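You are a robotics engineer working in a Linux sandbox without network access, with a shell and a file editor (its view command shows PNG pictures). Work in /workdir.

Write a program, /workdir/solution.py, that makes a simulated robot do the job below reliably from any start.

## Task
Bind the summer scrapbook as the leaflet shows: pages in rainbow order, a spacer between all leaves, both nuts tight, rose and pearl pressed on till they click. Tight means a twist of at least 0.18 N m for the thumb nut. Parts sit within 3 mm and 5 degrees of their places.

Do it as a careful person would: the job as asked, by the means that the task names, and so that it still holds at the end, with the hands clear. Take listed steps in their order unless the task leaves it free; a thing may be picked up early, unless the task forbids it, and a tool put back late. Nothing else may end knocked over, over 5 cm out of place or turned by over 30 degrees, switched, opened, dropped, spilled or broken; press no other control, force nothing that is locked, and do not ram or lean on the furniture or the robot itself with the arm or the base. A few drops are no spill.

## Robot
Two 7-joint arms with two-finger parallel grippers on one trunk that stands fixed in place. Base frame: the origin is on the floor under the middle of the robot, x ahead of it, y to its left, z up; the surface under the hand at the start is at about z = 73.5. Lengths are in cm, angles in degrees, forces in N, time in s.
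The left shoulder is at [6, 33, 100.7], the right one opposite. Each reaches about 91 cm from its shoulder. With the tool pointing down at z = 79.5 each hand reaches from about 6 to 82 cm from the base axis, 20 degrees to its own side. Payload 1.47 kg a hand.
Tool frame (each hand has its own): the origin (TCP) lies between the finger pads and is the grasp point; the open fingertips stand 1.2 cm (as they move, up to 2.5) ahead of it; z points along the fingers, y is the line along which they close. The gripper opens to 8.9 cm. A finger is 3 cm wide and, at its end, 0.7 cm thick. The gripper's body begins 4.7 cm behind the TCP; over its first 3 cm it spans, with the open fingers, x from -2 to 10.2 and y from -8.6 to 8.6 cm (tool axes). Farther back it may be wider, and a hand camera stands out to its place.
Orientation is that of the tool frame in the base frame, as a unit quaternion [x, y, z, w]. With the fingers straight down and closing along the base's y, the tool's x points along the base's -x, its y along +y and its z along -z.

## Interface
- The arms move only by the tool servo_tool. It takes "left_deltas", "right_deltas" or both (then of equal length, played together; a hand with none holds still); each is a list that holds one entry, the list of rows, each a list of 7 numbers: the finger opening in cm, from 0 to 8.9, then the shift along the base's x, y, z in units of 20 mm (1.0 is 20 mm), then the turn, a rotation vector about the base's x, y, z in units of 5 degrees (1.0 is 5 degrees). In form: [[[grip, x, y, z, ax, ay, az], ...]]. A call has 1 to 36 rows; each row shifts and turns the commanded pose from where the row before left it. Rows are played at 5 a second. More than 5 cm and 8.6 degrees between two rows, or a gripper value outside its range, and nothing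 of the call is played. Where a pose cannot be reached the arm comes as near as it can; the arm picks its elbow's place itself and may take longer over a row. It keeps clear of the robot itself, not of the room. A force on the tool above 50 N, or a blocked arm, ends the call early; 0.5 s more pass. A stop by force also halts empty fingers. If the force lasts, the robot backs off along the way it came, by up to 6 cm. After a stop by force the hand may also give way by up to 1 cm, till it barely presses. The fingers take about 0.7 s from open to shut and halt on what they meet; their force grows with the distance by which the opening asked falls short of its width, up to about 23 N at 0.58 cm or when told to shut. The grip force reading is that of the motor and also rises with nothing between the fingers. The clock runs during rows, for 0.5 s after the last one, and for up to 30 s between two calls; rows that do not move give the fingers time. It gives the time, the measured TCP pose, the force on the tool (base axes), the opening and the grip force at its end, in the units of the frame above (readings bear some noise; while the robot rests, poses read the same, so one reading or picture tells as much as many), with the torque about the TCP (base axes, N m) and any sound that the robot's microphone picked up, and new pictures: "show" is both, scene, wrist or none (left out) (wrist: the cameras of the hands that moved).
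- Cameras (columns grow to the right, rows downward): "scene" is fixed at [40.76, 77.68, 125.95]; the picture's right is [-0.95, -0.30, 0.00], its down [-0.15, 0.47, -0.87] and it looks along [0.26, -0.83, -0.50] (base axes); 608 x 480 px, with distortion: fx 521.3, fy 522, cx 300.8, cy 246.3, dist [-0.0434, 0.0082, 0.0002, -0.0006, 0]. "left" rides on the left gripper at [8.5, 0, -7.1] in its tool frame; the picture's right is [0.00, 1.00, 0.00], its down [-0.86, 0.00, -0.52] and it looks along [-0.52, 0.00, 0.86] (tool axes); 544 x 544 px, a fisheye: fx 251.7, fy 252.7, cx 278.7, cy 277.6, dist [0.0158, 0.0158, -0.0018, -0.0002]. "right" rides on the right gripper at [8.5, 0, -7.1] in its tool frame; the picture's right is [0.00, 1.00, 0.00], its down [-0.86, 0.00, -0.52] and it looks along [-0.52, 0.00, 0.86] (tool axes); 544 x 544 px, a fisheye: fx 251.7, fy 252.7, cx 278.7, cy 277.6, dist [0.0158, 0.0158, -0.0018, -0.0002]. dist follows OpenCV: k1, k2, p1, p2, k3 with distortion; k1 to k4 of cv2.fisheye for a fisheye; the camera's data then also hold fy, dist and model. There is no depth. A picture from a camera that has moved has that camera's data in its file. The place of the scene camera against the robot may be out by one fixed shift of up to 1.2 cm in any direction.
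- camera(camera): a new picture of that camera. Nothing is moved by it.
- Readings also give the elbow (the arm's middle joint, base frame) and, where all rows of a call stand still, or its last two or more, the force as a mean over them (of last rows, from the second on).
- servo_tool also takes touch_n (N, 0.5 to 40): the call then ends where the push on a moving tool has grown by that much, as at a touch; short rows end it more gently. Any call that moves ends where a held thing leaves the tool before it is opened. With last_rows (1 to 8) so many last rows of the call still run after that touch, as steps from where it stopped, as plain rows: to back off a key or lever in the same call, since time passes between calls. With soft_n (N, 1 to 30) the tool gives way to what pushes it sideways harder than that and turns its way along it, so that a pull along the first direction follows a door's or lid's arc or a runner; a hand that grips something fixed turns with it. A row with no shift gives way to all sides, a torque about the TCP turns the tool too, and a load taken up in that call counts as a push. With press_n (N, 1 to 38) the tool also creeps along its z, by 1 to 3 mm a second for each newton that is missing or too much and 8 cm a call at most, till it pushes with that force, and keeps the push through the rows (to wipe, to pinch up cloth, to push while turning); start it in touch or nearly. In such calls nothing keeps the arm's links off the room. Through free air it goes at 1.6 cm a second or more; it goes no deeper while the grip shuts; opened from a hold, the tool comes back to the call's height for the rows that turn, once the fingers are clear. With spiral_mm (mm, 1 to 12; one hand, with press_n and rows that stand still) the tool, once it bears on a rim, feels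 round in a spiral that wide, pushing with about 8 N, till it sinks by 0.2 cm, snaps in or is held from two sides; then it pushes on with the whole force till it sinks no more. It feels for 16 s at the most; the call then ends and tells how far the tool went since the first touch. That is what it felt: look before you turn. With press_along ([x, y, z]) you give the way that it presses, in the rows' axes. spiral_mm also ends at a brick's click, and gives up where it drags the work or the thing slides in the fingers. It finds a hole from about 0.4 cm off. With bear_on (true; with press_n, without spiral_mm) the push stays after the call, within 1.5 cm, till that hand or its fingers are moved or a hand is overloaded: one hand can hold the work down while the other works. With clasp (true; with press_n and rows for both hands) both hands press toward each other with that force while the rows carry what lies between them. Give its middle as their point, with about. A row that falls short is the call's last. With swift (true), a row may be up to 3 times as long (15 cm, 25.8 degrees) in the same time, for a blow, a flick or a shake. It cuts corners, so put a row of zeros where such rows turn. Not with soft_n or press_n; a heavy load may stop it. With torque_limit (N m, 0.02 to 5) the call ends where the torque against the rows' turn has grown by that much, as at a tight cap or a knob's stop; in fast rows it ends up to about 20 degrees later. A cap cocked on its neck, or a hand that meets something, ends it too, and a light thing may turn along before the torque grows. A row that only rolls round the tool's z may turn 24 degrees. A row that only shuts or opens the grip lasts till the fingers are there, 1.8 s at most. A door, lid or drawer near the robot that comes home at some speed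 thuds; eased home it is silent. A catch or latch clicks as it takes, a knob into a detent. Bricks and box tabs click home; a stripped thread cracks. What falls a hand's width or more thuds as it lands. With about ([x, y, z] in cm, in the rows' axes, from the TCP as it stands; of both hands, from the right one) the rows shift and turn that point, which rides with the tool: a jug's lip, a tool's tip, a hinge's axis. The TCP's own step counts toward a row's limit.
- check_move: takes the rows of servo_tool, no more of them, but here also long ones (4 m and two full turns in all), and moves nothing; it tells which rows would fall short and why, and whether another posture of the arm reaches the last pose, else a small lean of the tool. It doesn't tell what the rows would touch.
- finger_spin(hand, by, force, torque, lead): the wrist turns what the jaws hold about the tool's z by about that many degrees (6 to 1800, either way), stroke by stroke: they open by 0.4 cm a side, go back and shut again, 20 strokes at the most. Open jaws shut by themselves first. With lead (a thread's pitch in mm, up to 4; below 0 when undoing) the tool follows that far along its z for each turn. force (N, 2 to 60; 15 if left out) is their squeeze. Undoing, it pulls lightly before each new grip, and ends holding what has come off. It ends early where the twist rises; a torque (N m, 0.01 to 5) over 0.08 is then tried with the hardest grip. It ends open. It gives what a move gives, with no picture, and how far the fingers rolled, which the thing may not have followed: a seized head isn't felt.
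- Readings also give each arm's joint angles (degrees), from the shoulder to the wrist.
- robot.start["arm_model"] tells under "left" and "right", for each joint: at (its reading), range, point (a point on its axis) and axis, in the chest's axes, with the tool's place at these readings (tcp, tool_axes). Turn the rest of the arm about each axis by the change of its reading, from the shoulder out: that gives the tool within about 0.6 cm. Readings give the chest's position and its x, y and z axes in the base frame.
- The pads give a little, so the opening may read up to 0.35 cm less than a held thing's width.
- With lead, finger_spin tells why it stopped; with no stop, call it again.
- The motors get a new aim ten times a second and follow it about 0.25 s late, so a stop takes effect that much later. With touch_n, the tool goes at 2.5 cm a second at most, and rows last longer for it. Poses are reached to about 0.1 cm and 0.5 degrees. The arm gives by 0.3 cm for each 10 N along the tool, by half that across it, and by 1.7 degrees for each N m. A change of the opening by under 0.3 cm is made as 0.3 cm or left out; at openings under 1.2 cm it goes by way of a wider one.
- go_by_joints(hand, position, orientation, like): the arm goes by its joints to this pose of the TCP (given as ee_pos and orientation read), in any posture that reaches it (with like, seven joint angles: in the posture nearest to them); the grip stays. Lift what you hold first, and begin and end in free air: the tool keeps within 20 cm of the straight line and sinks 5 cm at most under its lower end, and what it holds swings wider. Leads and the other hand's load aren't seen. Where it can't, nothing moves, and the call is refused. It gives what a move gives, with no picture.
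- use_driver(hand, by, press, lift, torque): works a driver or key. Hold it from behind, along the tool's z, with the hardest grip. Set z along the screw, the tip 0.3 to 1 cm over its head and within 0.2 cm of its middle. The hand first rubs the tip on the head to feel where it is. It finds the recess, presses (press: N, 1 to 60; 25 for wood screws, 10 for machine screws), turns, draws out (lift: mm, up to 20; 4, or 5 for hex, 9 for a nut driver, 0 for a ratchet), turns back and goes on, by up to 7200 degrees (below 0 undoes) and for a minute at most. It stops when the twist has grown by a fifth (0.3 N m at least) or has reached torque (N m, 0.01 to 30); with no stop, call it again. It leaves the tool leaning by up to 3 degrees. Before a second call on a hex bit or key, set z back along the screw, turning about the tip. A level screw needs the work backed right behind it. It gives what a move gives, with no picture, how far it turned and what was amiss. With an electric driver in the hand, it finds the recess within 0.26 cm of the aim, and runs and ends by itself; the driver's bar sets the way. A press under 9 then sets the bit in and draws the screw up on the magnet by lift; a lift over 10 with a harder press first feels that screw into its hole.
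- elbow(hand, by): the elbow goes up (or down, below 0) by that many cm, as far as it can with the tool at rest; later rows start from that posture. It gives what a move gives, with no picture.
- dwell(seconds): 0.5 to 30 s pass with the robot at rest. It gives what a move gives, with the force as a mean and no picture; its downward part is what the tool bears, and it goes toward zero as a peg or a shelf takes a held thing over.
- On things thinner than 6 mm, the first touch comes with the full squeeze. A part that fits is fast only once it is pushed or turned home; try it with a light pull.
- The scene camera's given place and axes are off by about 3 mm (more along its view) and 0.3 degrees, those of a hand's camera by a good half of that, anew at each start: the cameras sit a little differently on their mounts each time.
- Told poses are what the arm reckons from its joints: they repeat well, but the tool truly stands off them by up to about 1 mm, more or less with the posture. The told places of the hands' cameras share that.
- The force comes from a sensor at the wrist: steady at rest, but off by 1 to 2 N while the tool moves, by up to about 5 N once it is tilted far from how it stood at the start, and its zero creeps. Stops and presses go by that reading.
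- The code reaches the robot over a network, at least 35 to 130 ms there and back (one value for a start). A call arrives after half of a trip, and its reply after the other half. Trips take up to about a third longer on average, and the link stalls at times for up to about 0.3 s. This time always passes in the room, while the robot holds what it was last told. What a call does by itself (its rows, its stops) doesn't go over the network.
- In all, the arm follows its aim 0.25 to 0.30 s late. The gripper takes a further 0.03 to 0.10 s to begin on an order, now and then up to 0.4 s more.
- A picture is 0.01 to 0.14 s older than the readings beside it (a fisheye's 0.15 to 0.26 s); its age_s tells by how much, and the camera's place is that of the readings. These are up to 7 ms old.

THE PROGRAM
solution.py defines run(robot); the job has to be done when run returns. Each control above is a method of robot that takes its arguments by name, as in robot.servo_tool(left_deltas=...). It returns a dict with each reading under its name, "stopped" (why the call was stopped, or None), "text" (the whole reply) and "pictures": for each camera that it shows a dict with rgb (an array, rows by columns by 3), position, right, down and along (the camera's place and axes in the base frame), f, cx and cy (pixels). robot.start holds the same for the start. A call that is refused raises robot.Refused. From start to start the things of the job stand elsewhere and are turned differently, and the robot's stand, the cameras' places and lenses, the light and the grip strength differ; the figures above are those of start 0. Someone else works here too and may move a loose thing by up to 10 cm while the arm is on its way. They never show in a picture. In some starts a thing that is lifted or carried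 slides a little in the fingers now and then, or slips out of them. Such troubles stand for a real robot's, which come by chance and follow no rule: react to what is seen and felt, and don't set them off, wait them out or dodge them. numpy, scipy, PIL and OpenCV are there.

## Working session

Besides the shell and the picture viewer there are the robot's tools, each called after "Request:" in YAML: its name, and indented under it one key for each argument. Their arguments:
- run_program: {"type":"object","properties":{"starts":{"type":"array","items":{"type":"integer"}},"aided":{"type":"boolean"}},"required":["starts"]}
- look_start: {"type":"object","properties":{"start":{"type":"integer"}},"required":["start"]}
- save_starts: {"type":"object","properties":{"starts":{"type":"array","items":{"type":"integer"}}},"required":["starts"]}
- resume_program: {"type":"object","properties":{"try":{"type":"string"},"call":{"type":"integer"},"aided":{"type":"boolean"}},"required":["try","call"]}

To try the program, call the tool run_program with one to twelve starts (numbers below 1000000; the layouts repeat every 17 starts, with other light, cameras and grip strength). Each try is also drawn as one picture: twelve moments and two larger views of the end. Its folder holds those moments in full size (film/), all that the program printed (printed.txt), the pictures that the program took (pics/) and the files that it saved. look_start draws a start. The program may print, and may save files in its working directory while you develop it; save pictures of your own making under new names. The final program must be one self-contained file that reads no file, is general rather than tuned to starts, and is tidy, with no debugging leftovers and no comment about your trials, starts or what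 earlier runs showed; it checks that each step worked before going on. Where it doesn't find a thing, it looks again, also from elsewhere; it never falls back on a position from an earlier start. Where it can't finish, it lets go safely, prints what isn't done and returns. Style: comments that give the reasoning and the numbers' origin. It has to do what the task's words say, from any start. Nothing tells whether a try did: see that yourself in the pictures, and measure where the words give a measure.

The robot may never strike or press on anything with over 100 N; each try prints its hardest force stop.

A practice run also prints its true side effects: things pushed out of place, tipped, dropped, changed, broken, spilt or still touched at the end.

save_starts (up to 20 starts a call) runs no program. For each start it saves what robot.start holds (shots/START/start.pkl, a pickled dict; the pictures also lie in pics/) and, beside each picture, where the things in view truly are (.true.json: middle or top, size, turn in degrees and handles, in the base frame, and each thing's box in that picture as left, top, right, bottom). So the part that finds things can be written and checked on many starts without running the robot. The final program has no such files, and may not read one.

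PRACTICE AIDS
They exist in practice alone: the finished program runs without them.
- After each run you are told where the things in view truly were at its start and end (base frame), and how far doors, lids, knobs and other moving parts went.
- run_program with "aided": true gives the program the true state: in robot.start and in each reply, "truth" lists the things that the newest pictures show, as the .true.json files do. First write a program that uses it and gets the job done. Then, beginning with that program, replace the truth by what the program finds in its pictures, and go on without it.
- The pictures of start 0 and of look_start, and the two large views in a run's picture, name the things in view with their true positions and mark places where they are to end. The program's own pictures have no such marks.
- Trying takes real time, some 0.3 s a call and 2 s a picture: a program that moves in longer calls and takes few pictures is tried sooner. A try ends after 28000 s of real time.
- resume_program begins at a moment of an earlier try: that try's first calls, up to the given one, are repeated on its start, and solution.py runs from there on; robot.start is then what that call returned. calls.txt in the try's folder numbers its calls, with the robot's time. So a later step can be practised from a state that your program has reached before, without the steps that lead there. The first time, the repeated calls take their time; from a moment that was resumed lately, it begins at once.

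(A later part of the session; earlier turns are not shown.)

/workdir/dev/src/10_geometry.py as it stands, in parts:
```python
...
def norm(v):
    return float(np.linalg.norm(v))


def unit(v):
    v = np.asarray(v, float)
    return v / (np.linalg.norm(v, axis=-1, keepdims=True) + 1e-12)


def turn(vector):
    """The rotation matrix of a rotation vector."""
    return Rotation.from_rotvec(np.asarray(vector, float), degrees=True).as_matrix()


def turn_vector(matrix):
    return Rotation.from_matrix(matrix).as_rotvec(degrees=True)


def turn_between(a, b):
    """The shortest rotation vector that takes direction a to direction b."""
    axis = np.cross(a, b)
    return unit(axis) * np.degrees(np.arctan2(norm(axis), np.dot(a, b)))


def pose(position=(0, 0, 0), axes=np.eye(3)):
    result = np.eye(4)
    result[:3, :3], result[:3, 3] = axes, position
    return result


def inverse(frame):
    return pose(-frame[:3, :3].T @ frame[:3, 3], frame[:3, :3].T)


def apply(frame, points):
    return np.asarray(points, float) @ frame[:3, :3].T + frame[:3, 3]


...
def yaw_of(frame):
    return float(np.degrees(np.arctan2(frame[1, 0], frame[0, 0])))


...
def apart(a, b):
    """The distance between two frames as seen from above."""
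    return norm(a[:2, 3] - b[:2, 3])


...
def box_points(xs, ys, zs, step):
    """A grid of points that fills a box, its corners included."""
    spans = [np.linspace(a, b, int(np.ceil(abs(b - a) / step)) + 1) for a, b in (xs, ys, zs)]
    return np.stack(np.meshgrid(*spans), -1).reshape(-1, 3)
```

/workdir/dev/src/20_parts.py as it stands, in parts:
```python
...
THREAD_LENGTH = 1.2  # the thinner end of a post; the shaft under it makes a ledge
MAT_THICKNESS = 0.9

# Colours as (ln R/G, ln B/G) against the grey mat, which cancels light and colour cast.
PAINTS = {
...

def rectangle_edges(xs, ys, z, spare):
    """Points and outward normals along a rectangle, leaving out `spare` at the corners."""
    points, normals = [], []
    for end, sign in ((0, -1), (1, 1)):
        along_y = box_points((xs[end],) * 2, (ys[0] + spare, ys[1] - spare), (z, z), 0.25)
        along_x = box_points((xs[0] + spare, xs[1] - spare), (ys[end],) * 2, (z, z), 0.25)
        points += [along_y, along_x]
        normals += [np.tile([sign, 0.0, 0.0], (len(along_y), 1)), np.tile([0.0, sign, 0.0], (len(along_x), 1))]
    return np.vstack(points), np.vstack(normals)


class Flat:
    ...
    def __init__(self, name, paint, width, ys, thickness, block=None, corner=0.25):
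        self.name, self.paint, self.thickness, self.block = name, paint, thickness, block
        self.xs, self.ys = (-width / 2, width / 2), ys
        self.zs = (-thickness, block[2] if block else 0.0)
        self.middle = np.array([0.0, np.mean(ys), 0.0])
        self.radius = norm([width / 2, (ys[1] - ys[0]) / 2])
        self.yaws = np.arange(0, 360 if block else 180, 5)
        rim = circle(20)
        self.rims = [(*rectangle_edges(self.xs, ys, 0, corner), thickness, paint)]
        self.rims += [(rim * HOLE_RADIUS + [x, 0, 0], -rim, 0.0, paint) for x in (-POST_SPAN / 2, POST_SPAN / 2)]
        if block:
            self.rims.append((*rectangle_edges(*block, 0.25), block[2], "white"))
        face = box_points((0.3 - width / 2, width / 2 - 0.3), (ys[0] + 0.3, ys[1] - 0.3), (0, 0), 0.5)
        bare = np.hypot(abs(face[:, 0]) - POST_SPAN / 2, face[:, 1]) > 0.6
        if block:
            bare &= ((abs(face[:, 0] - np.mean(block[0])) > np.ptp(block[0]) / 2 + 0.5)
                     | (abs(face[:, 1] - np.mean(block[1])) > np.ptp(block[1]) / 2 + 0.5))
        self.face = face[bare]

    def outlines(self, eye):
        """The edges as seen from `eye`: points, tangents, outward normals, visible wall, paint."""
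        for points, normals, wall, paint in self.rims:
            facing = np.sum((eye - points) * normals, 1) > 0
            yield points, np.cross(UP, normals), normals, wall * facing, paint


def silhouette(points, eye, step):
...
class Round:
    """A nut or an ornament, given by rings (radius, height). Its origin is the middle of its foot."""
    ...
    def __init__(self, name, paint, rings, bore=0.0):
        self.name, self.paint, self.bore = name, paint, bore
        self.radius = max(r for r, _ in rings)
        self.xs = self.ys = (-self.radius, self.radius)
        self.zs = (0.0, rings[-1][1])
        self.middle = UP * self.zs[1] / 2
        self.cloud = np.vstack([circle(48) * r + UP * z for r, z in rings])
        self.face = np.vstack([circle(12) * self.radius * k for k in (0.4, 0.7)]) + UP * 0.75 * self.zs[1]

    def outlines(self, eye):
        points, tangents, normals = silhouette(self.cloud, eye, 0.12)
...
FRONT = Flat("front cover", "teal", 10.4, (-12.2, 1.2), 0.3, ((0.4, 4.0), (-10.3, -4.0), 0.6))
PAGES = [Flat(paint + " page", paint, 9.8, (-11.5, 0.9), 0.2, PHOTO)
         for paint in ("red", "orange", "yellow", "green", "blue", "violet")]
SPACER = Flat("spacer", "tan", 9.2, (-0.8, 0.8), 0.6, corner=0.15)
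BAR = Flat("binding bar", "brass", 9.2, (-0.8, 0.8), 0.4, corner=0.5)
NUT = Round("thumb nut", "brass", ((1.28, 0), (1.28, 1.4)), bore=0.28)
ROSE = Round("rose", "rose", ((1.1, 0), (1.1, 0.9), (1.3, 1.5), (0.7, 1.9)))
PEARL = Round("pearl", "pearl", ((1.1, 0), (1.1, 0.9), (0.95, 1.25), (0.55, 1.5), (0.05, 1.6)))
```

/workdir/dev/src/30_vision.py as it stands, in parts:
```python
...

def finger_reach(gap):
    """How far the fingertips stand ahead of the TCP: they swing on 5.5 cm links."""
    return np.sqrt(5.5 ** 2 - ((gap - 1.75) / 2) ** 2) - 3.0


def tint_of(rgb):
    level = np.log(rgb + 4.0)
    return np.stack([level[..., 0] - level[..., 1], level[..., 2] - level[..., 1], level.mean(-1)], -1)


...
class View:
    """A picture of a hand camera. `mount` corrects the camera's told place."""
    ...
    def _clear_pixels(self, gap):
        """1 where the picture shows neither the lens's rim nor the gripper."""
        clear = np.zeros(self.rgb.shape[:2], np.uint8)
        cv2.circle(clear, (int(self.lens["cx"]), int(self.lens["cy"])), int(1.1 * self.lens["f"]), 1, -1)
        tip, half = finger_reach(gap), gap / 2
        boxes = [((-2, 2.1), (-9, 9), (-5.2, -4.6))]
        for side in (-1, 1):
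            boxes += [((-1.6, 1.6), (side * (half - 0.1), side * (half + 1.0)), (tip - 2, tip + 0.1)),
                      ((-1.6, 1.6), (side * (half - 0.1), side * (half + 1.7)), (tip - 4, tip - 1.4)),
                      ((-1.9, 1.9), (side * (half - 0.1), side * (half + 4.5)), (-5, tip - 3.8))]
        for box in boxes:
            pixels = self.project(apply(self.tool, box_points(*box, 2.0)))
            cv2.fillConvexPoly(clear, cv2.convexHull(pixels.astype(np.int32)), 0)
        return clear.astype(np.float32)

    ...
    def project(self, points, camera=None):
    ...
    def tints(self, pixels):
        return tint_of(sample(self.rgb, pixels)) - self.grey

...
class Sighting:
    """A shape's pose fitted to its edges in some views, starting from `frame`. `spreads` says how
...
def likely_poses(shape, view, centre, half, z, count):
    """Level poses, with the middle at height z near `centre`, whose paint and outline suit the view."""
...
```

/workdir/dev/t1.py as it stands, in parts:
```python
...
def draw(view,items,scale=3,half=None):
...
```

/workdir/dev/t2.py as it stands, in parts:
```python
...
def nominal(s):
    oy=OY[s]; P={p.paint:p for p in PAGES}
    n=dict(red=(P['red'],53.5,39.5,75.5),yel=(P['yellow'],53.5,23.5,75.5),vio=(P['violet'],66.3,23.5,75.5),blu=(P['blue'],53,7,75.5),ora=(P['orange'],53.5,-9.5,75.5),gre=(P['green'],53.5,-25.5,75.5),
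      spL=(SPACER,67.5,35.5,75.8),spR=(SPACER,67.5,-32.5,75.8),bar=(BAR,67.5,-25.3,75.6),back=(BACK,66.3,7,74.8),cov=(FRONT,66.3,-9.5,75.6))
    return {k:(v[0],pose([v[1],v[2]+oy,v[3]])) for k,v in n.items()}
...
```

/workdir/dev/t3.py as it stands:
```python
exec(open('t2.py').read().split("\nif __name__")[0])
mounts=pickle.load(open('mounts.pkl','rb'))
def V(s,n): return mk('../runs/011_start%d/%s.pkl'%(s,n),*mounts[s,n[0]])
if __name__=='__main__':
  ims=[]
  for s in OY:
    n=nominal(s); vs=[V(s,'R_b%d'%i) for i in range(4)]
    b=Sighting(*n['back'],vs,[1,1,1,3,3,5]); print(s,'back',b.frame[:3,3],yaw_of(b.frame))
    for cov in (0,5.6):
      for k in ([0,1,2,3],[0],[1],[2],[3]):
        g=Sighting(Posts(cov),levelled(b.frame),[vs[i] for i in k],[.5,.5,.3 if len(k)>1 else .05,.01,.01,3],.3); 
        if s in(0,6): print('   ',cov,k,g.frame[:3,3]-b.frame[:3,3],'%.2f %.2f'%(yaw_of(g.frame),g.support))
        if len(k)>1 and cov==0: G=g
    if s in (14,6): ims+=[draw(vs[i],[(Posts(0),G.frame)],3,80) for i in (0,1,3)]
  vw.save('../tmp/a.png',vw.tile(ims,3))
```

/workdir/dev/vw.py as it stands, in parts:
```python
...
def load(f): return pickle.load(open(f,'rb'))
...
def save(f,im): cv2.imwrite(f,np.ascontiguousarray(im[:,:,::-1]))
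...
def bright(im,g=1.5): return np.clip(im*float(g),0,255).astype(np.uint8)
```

View /workdir/tmp/a.png

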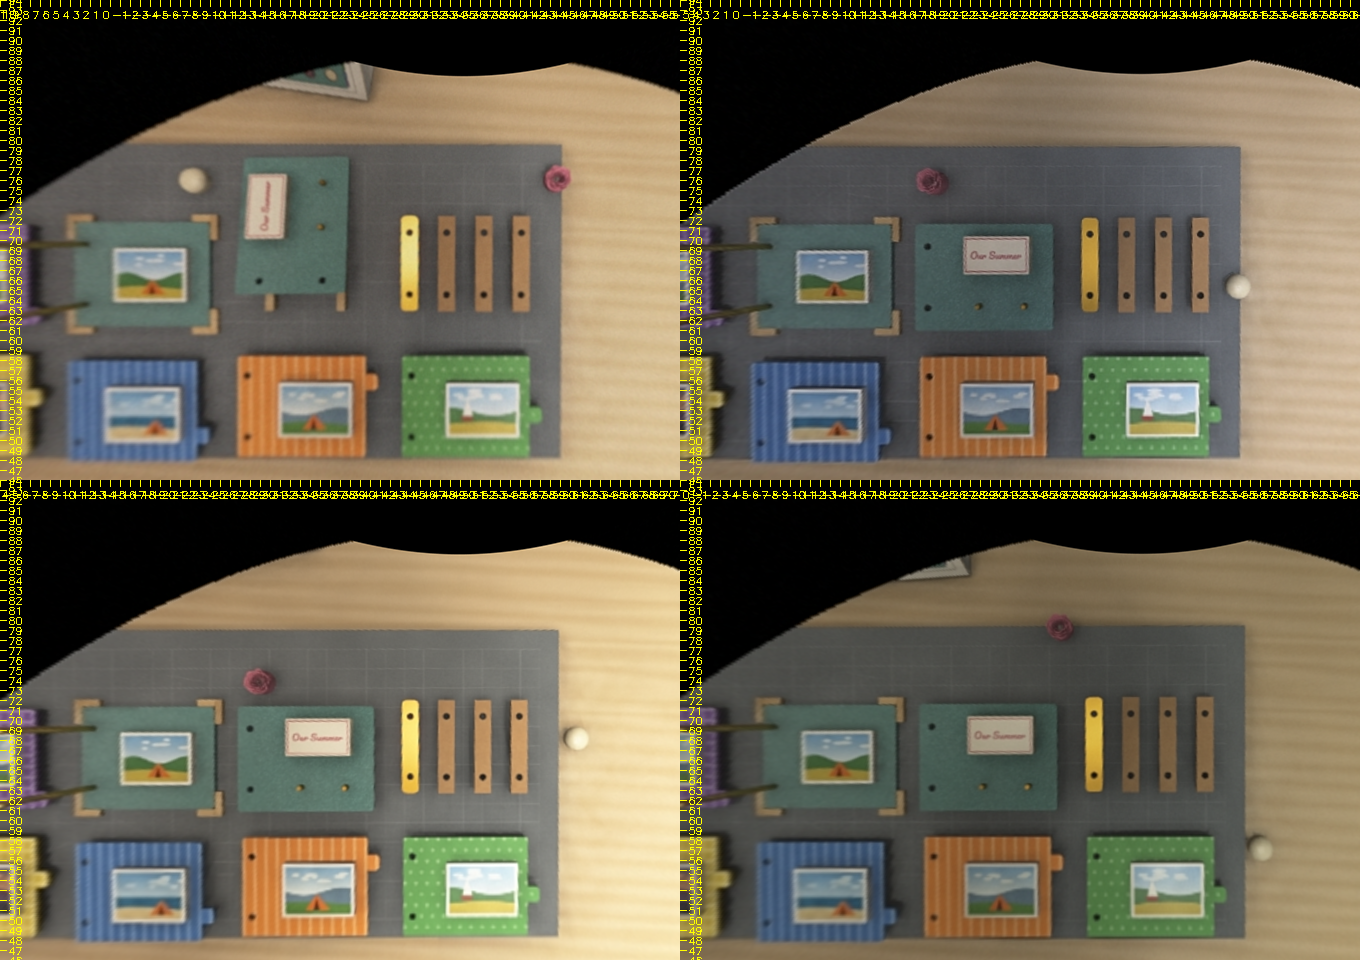

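```bash
cd /workdir && python -c "
import pickle,numpy as np
for s in range(17):
    d=pickle.load(open('shots/%d/start.pkl'%s,'rb')); print(s,d['chest position'],d['left_ee_pos'],d['right_ee_pos'],d['chest axes'][0])
m=d['arm_model']['left']; print(m)
"; ls runs/011_start0/pics | head -5; head -c 700 runs/011_start0/pics/$(ls runs/011_start0/pics | grep json | tail -1); df -h /workdir | tail -1; head -5 runs/011_start0/calls.txt | cut -c1-200; grep -h -i "stop" runs/008_start1/printed.txt | cut -c1-260 | head -5
```

```text
0 [-0.0, 0.02, 100.72] [49.04, 21.2, 98.37] [44.06, -14.03, 100.62] [1.0, 0.0004, 0.0]
1 [-0.01, 0.01, 100.7] [54.52, 31.36, 101.2] [42.36, -18.76, 106.17] [1.0, 0.0004, 0.0]
2 [0.0, -0.0, 100.7] [42.67, 17.93, 102.13] [40.9, -21.68, 106.24] [1.0, 0.0004, 0.0]
3 [-0.01, -0.01, 100.71] [44.23, 13.69, 102.97] [51.7, -22.54, 98.06] [1.0, 0.0004, 0.0]
4 [0.01, -0.02, 100.7] [35.0, 60.6, 101.43] [37.42, -11.31, 107.57] [1.0, 0.0004, 0.0]
5 [0.01, 0.01, 100.7] [46.38, 17.12, 101.52] [43.2, -16.6, 100.41] [1.0, 0.0004, 0.0]
6 [-0.0, 0.0, 100.69] [49.62, 8.93, 104.88] [29.17, -65.64, 104.73] [1.0, 0.0004, 0.0]
7 [-0.01, 0.0, 100.7] [44.49, 12.77, 103.99] [31.5, -63.91, 107.41] [1.0, 0.0004, 0.0]
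8 [-0.01, 0.0, 100.69] [45.87, 65.74, 98.56] [33.56, -62.07, 105.26] [1.0, 0.0004, 0.0]
9 [0.01, -0.01, 100.7] [48.15, 62.78, 99.08] [44.03, -23.65, 108.92] [1.0, 0.0004, 0.0]
10 [0.01, -0.01, 100.71] [43.05, 16.97, 102.19] [33.68, -61.96, 103.92] [1.0, 0.0004, 0.0]
11 [-0.0, 0.0, 100.69] [44.27, 13.47, 102.37] [43.15, -31.43, 104.94] [1.0, 0.0004, 0.0]
12 [-0.0, -0.0, 100.7] [39.87, 23.46, 107.47] [44.77, -11.74, 100.8] [1.0, 0.0, 0.0]
13 [-0.01, 0.01, 100.71] [41.88, 19.78, 106.78] [44.82, -11.51, 99.74] [1.0, 0.0004, 0.0]
14 [-0.01, -0.0, 100.7] [44.89, 11.24, 103.9] [44.23, -24.34, 100.94] [1.0, 0.0004, 0.0]
15 [0.0, 0.01, 100.7] [45.67, 18.51, 99.36] [33.56, -62.09, 102.07] [1.0, 0.0004, 0.0]
16 [0.0, -0.01, 100.69] [45.76, 65.84, 105.14] [45.23, -25.1, 103.39] [1.0, 0.0004, 0.0]
{'at': [-13.44, 8.12, -28.34, 94.36, 3.89, 78.53, 137.36], 'range': [[-175.0, 175.0], [-116.0, 118.0], [-175.0, 175.0], [-3.0, 181.0], [-175.0, 175.0], [-95.0, 178.0], [-175.0, 175.0]], 'point': [[6.0, 33.0, 0.0], [6.0, 33.0, 0.0], [10.03, 33.96, 29.01], [13.9, 37.45, 28.35], [40.21, 60.7, 29.11], [40.21, 60.7, 29.11], [45.82, 65.81, 19.41]], 'axis': [[0.0, 0.0, -1.0], [-0.2325, 0.9726, 0.0], [-0.1374, -0.0329, -0.99], [-0.6617, 0.7468, 0.0671], [-0.7245, -0.6599, 0.1992], [-0.6733, 0.7394, 0.0006], [0.0007, -0.0002, 1.0]], 'slides': [False, False, False, False, False, False, False], 'tcp': [45.81, 65.82, 4.43], 'tool_axes': [[-1.0, 0.0056, 0.0007], [0.0056, 1.0, 0.0002], [-0.0007, 0.0002, -1.0]]}
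000_left.json
000_left.png
000_right.json
000_right.png
000_scene.json
{"position": [77.87, -38.12, 89.93], "right": [-0.0009, -1.0, -0.0001], "down": [-0.8547, 0.0008, 0.519], "along": [-0.519, 0.0005, -0.8547], "f": 251.7, "cx": 278.7, "cy": 277.6, "fy": 252.7, "dist": [0.0158, 0.0158, -0.0018, -0.0002], "model": "fisheye", "age_s": 0.225}/dev/vda        252G  1.7G   80G   3% /
1 3.6 s go_by_joints
2 7.2 s go_by_joints
3 9.0 s servo_tool
4 9.1 s camera
5 11.3 s servo_tool
```

```bash
cd /workdir/dev && python - <<'E'
import re
p=open('src/20_parts.py').read()
a=p.index('# Colours as'); b=p.index('def rectangle_edges')
p=p[:a]+'''# Colours as (ln R/G, ln B/G) against the grey mat, which cancels light and colour cast; then how
# much each varies in strength (with gloss and shade) and in hue.
PAINTS = {
    "red": (0.79, -0.06, 0.25, 0.085), "orange": (0.42, -0.54, 0.22, 0.075),
    "yellow": (0.13, -0.61, 0.20, 0.075), "green": (-0.36, -0.50, 0.20, 0.075),
    "blue": (-0.24, 0.29, 0.14, 0.06), "violet": (0.21, 0.32, 0.14, 0.06),
    "teal": (-0.21, -0.05, 0.095, 0.05), "tan": (0.25, -0.33, 0.085, 0.06),
    "brass": (0.19, -0.76, 0.25, 0.085), "rose": (0.46, 0.13, 0.17, 0.10),
    "pearl": (0.035, -0.11, 0.075, 0.045), "white": (0.05, -0.05, 0.055, 0.04),
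    "mat": (0.001, 0.0, 0.05, 0.05), "wood": (0.18, -0.30, 0.12, 0.06),
}


def likeness(tint, paint):
    """How well tints (two colour ratios and the brightness against the mat) suit a paint, 0 to 1."""
    *target, strength, hue = PAINTS[paint]
    along, miss = unit(target), tint[..., :2] - target
    like = np.exp(-0.5 * ((miss @ along / strength) ** 2 + (miss @ [-along[1], along[0]] / hue) ** 2))
    if paint in ("white", "pearl"):
        like = like * np.clip((tint[..., 2] - 0.1) / 0.25, 0, 1)
    return like


'''+p[b:]
open('src/20_parts.py','w').write(p)
E
cat > t4.py <<'E'
exec(open('t3.py').read().split("\nif __name__")[0])
rows=[]
def row(sh,f,vs):
    g=Sighting(sh,f,vs,[1,1,1,.1,.1,.01]); print(sh.name,g.frame[:3,3],g.support)
    r=[]
    for v in vs:
        dist=norm(v.camera[:3,3]-g.middle); half=int(1.9*252/dist); sc=max(1,int(140/half))
        r.append(cv2.resize(draw(v,[(sh,g.frame)],sc,half),(220,220)))
    rows.append(np.hstack(r+[r[0]*0]*(6-len(r))))
grey=mk('../runs/003_start1/r_over.pkl').grey[:2]
vs=[mk('../runs/'+n+'.pkl',grey=grey) for n in ('003_start1/r_leaf','004_start1/p0','004_start1/p4','004_start1/s2','003_start1/r_cover','003_start1/r_spacers')]
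for sh,vv in ((ROSE,[0,1,3,4,5]),(PEARL,[0,1,2,3])):
    p=likely_poses(sh,vs[0],np.array([77,-18,0]),7,75.3,1)[0]; row(sh,p,[vs[i] for i in vv])
vs=[V(14,n) for n in ('R_f0','R_f1','R_s0','R_b1')]
row(PEARL,likely_poses(PEARL,vs[0],np.array([76,-28,0]),3,75.3,1)[0],vs)
vs=[V(3,n) for n in ('R_f0','R_cov','R_s1','R_s0','R_b1','R_b2')]
row(ROSE,likely_poses(ROSE,vs[0],np.array([76,-20,0]),3,75.3,1)[0],vs)
vs=[V(0,n) for n in ('R_f0','R_cov','R_s1','R_s0','R_b1','R_b2')]
row(PEARL,likely_poses(PEARL,vs[0],np.array([76,-9,0]),3,75.3,1)[0],vs)
vs=[V(3,n) for n in ('L_nut','L_sp','L_s0','L_s1','L_c1','L_vio')]
row(NUT,likely_poses(NUT,vs[0],np.array([76,21.5,0]),2,75.3,1)[0],vs)
vw.save('../tmp/a.png',vw.bright(np.vstack(rows),1.3))
for s in (14,11,3,6):
    n=nominal(s); vs=[V(s,k) for k in ('R_cov','R_sp','R_f0','R_s0')]
    c=Sighting(*n['cov'],vs,[1,1,1,3,3,5]); PEG=Round('peg','brass',((.25,0),(.25,1.0)))
    print([apply(inverse(c.frame),Sighting(PEG,c.frame@pose([-2.8,y,0]),vs[:3],[1,1,.2,.1,.1,.01],.3).frame[:3,3]) for y in (-5,-9.3)])
    v=V(s,'R_s0'); print('wood',np.median(v.tints(v.project(box_points((55,75),(-52+OY[s],-47+OY[s]),(73.5,73.5),1))[:,None])[:,0],0))
E
python t4.py
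```

```text
rose [ 75.946 -15.856  73.988] 0.7338935574229691
pearl [ 78.865 -23.504  74.165] 0.7704081632653061
pearl [ 76.961 -28.146  74.215] 0.7248677248677249
rose [ 75.706 -19.529  74.087] 0.9157894736842105
pearl [75.646 -8.962 74.674] 0.75
thumb nut [76.564 21.537 74.386] 0.8368421052631579
[array([-2.76 , -5.111, -0.001]), array([-2.764, -9.459, -0.032])]
wood [ 0.083 -0.139  0.366]
[array([-2.855, -5.072, -0.081]), array([-2.808, -9.481, -0.051])]
wood [ 0.138 -0.245  0.599]
[array([-2.806, -5.063, -0.05 ]), array([-2.79 , -9.473, -0.044])]
wood [ 0.051 -0.108  0.676]
[array([-2.842, -5.047, -0.064]), array([-2.774, -9.474, -0.013])]
wood [ 0.079 -0.202  0.721]
```

View /workdir/tmp/a.png

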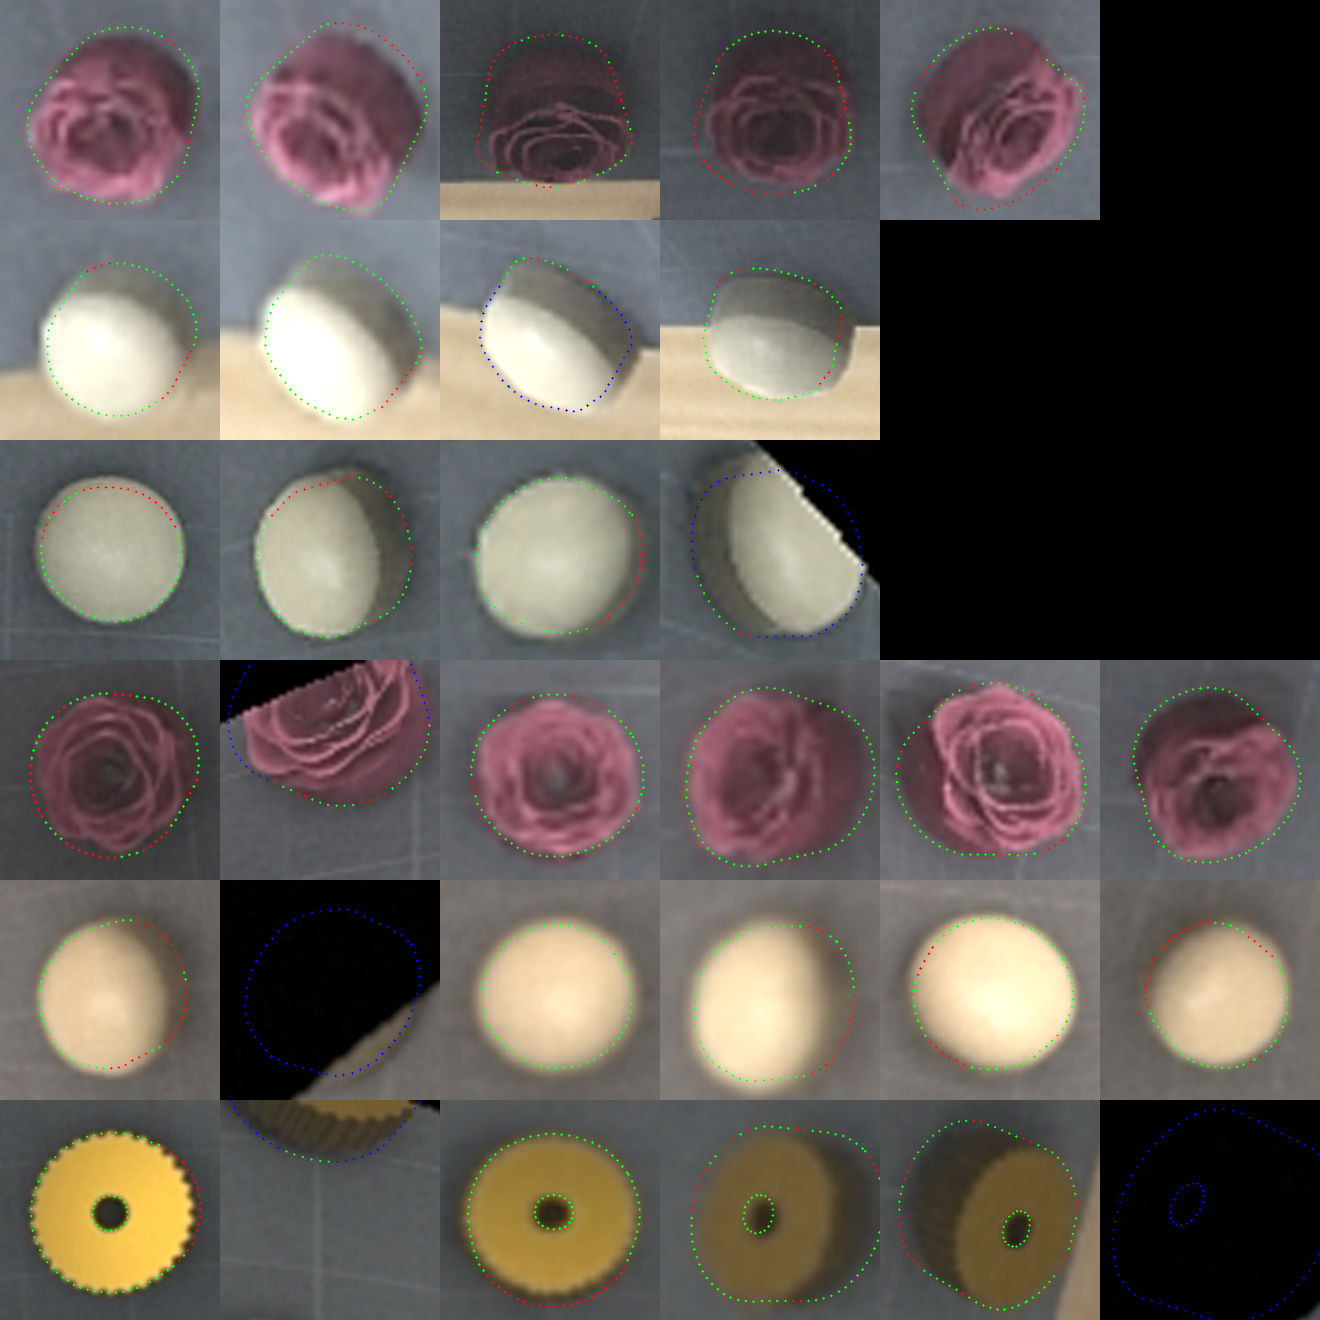

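```bash
cd /workdir/dev && python - <<'E'
p=open('src/20_parts.py').read()
a=p.index('NUT = Round')
p=p[:a]+'''NUT = Round("thumb nut", "brass", ((1.26, 0), (1.26, 1.4)), bore=0.27)
ROSE = Round("rose", "rose", ((1.2, 0), (1.2, 1.45), (0.7, 1.75)))
PEARL = Round("pearl", "pearl", ((1.2, 0), (1.2, 0.9), (1.05, 1.2), (0.65, 1.42), (0.05, 1.5)))
PEG = Round("peg", "brass", ((0.25, 0), (0.25, 1.0)))
PEG_PLACES = {ROSE: (-2.8, -5.07, 0), PEARL: (-2.8, -9.47, 0)}  # on the front cover

# The leaflet's order, from the back cover up.
LAYERS = [part for leaf in PAGES + [FRONT] for part in (SPACER, leaf)] + [BAR]


'''
p=p.replace('''    "mat": (0.001, 0.0, 0.05, 0.05), "wood": (0.18, -0.30, 0.12, 0.06),
''','')
p=p.replace('''        self.face = face[bare]
''','''        self.face = face[bare]
        # Where it can be held: (lowest place of the fingertips, heading of the tool, width).
        # A leaf is wider than the jaws open, so it is held by its block.
        if block:
            spot = (np.mean(block[0]), np.mean(block[1]), TIP_CLEARANCE)
            self.holds = [(spot, heading, np.ptp(block[heading % 180 == 0])) for heading in (0, 90, 180, 270)]
        else:
            self.holds = [((0, 0, TIP_CLEARANCE - thickness), heading, np.ptp(ys)) for heading in (0, 180)]
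''')
p=p.replace('''+ UP * 0.75 * self.zs[1]
''','''+ UP * 0.75 * self.zs[1]
        self.holds = [((0, 0, 0.2), heading, 2 * self.radius) for heading in range(0, 360, 15)]
''')
p=p.replace('''MAT_THICKNESS = 0.9
''','''TABLE_Z = 73.5       # as given; heights are measured from here on
MAT_THICKNESS = 0.9
MAT_EDGE = 13.0      # from the book's middle line to the mat's far edge
TIP_CLEARANCE = 0.08  # of the fingertips over whatever lies under the faces that they hold
''')
open('src/20_parts.py','w').write(p)

v=open('src/30_vision.py').read()
a=v.index('def finger_reach'); b=v.index('def tint_of')
v=v[:a]+v[b:]
a=v.index('        tip, half = finger_reach'); b=v.index('            pixels = self.project(apply(self.tool')
v=v[:a]+'        for box in gripper_boxes(gap):\n'+v[b:]
open('src/30_vision.py','w').write(v)
E
cat > src/15_gripper.py <<'E'
# ---------------------------------------------------------------------------
# The gripper. Its heading is the compass direction of the tool's x, the camera's side.
# ---------------------------------------------------------------------------

WIDEST = 8.9
FINGER_HALF_WIDTH = 1.5
# Boxes (x, y, z ranges in the tool's frame) round the wrist and round the camera on its stalk.
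WRIST_BOXES = [((-2, 2.1), (-8.6, 8.6), (-14, -4.7)), ((2, 10.5), (-3, 3), (-14, -4.7))]


def finger_reach(gap):
    """How far the fingertips stand ahead of the TCP: they swing on 5.5 cm links."""
    return np.sqrt(5.5 ** 2 - ((gap - 1.75) / 2) ** 2) - 3.0


def gripper_boxes(gap):
    """Boxes round the palm and round each finger's tip, shank and links."""
    tip, half = finger_reach(gap), gap / 2
    boxes = [((-2, 2.1), (-9, 9), (-5.2, -4.6))]
    for side in (-1, 1):
        boxes += [((-1.6, 1.6), sorted((side * (half - 0.1), side * (half + 1.0))), (tip - 2, tip + 0.1)),
                  ((-1.6, 1.6), sorted((side * (half - 0.1), side * (half + 1.7))), (tip - 4, tip - 1.4)),
                  ((-1.9, 1.9), sorted((side * (half - 0.1), side * (half + 4.5))), (-5, tip - 3.8))]
    return boxes


def facing(heading, lean=0.0):
    """Tool axes with the fingers down, their tips leaning toward the heading."""
    return turn(UP * heading) @ turn([0, -lean, 0]) @ np.diag([1.0, -1.0, -1.0])


def attitude(tool):
    """The tool's lean (a level rotation vector, x and y) and its heading."""
    lean = turn_between(-UP, tool[:3, 2])
    return np.array([lean[0], lean[1], yaw_of(turn(-lean) @ tool[:3, :3])])


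E
cat > src/40_arm.py <<'E'
# ---------------------------------------------------------------------------
# Moving one arm.
# ---------------------------------------------------------------------------

class Setback(Exception):
    """A step went wrong in a way that another attempt may put right."""


def path(start, end, step):
    """Poses from start to end, at most `step` cm and 8 degrees apart. The heading never passes
    through 180 degrees, where the wrist's last joint has its stop."""
    first, change = attitude(start), attitude(end) - attitude(start)
    shift = end[:3, 3] - start[:3, 3]
    count = int(np.ceil(max(norm(shift) / step, norm(change) / 7.5, 1) - 1e-6))
    poses = []
    for share in np.arange(1, count + 1) / count:
        x, y, heading = first + share * change
        poses.append(pose(start[:3, 3] + share * shift, turn([x, y, 0]) @ facing(heading)))
    return poses


class Arm:
    """Rows add to the pose last commanded, so the arm keeps that pose as its `aim`."""

    def __init__(self, robot, side):
        self.robot, self.side, self.reply = robot, side, robot.start
        self.sign = 1 if side == "left" else -1
        self.shoulder = np.add(robot.start["chest position"], robot.start["arm_model"][side]["point"][0])
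        self.home = pose([40, 52 * self.sign, TABLE_Z + 26], facing(0))
        self.aim, self.opening = self.tool, min(self.gap, WIDEST)
        self.mount, self.grey, self.parked = np.eye(4), None, False

    @property
    def tool(self):
        return pose(self.reading("ee_pos"), Rotation.from_quat(self.reading("orientation")).as_matrix())

    @property
    def gap(self):
        return self.reading("finger_gap")

    def reading(self, name):
        return self.reply[f"{self.side}_{name}"]

    def bearing(self, point):
        return float(np.degrees(np.arctan2(point[1] - self.shoulder[1], point[0] - self.shoulder[0])))

    def spare_reach(self, tool):
        """How much farther the arm could stretch. From the arm's model: the wrist lies 24.7 cm
        behind the TCP and 7.6 cm beside the tool's axis, at most 64.9 cm from the shoulder."""
        stretch = tool[:3, 3] - 24.7 * tool[:3, 2] - self.shoulder
        along = stretch @ tool[:3, 2]
        return 64.9 - np.hypot(along, norm(stretch - along * tool[:3, 2]) - 7.6)

    def wrist_turn(self, tool):
        """How far the wrist's last joint is from the middle of its range."""
        return abs(yaw_of(tool) - self.bearing(tool[:3, 3]))

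    def call(self, control, **arguments):
        """A control that leaves the tool wherever it ends."""
        self.reply = getattr(self.robot, control)(hand=self.side, **arguments)
        self.aim = self.tool

    def park(self):
        """Out of the other arm's way, and in the posture that has every joint near mid-range."""
        self.call("go_by_joints", position=self.home[:3, 3].tolist(), like=[0, 0, 0, 120, 0, 60, 0],
                  orientation=Rotation.from_matrix(self.home[:3, :3]).as_quat().tolist())
        self.parked = True

    def follow(self, poses, **options):
        """Plays one row for each pose. Gives the reason if the robot stopped early."""
        self.parked = False
        for first in range(0, len(poses), 36):
            rows = []
            for target in poses[first:first + 36]:
                rows.append([float(self.opening), *((target[:3, 3] - self.aim[:3, 3]) / 2).tolist(),
                             *(turn_vector(target[:3, :3] @ self.aim[:3, :3].T) / 5).tolist()])
                self.aim = target
            self.reply = self.robot.servo_tool(**{self.side + "_deltas": [rows]}, **options)
            if self.reply["stopped"] or "press_n" in options or norm(self.tool[:3, 3] - self.aim[:3, 3]) > 0.5:
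                self.aim = self.tool
            if self.reply["stopped"]:
                return self.reply["stopped"]
        return None

    def way(self, targets, step):
        return [p for start, end in zip([self.aim, *targets], targets) for p in path(start, end, step)]

    def move(self, *targets, step=3.0):
        """Through free air. The two still rows let the arm settle before a picture is taken."""
        stopped = self.follow(self.way(targets, step) + [targets[-1]] * 2)
        if stopped:
            raise Setback(f"the {self.side} hand was stopped: {stopped}")

    def feel(self, target, step=0.1):
        """Toward the target until the tool touches something; 3 N lies just over the sensor's noise."""
        return self.follow(self.way([target], step), touch_n=3)

    def grip(self, opening):
        self.opening = float(np.clip(opening, 0, WIDEST))
        self.follow([self.aim] * 2)

    def look(self):
        picture = self.robot.camera(camera=self.side)["pictures"][self.side]
        view = View(picture, self.tool, self.gap, self.mount, self.grey)
        self.grey = view.grey[:2]
        return view


E
```

```text
(no output)
```

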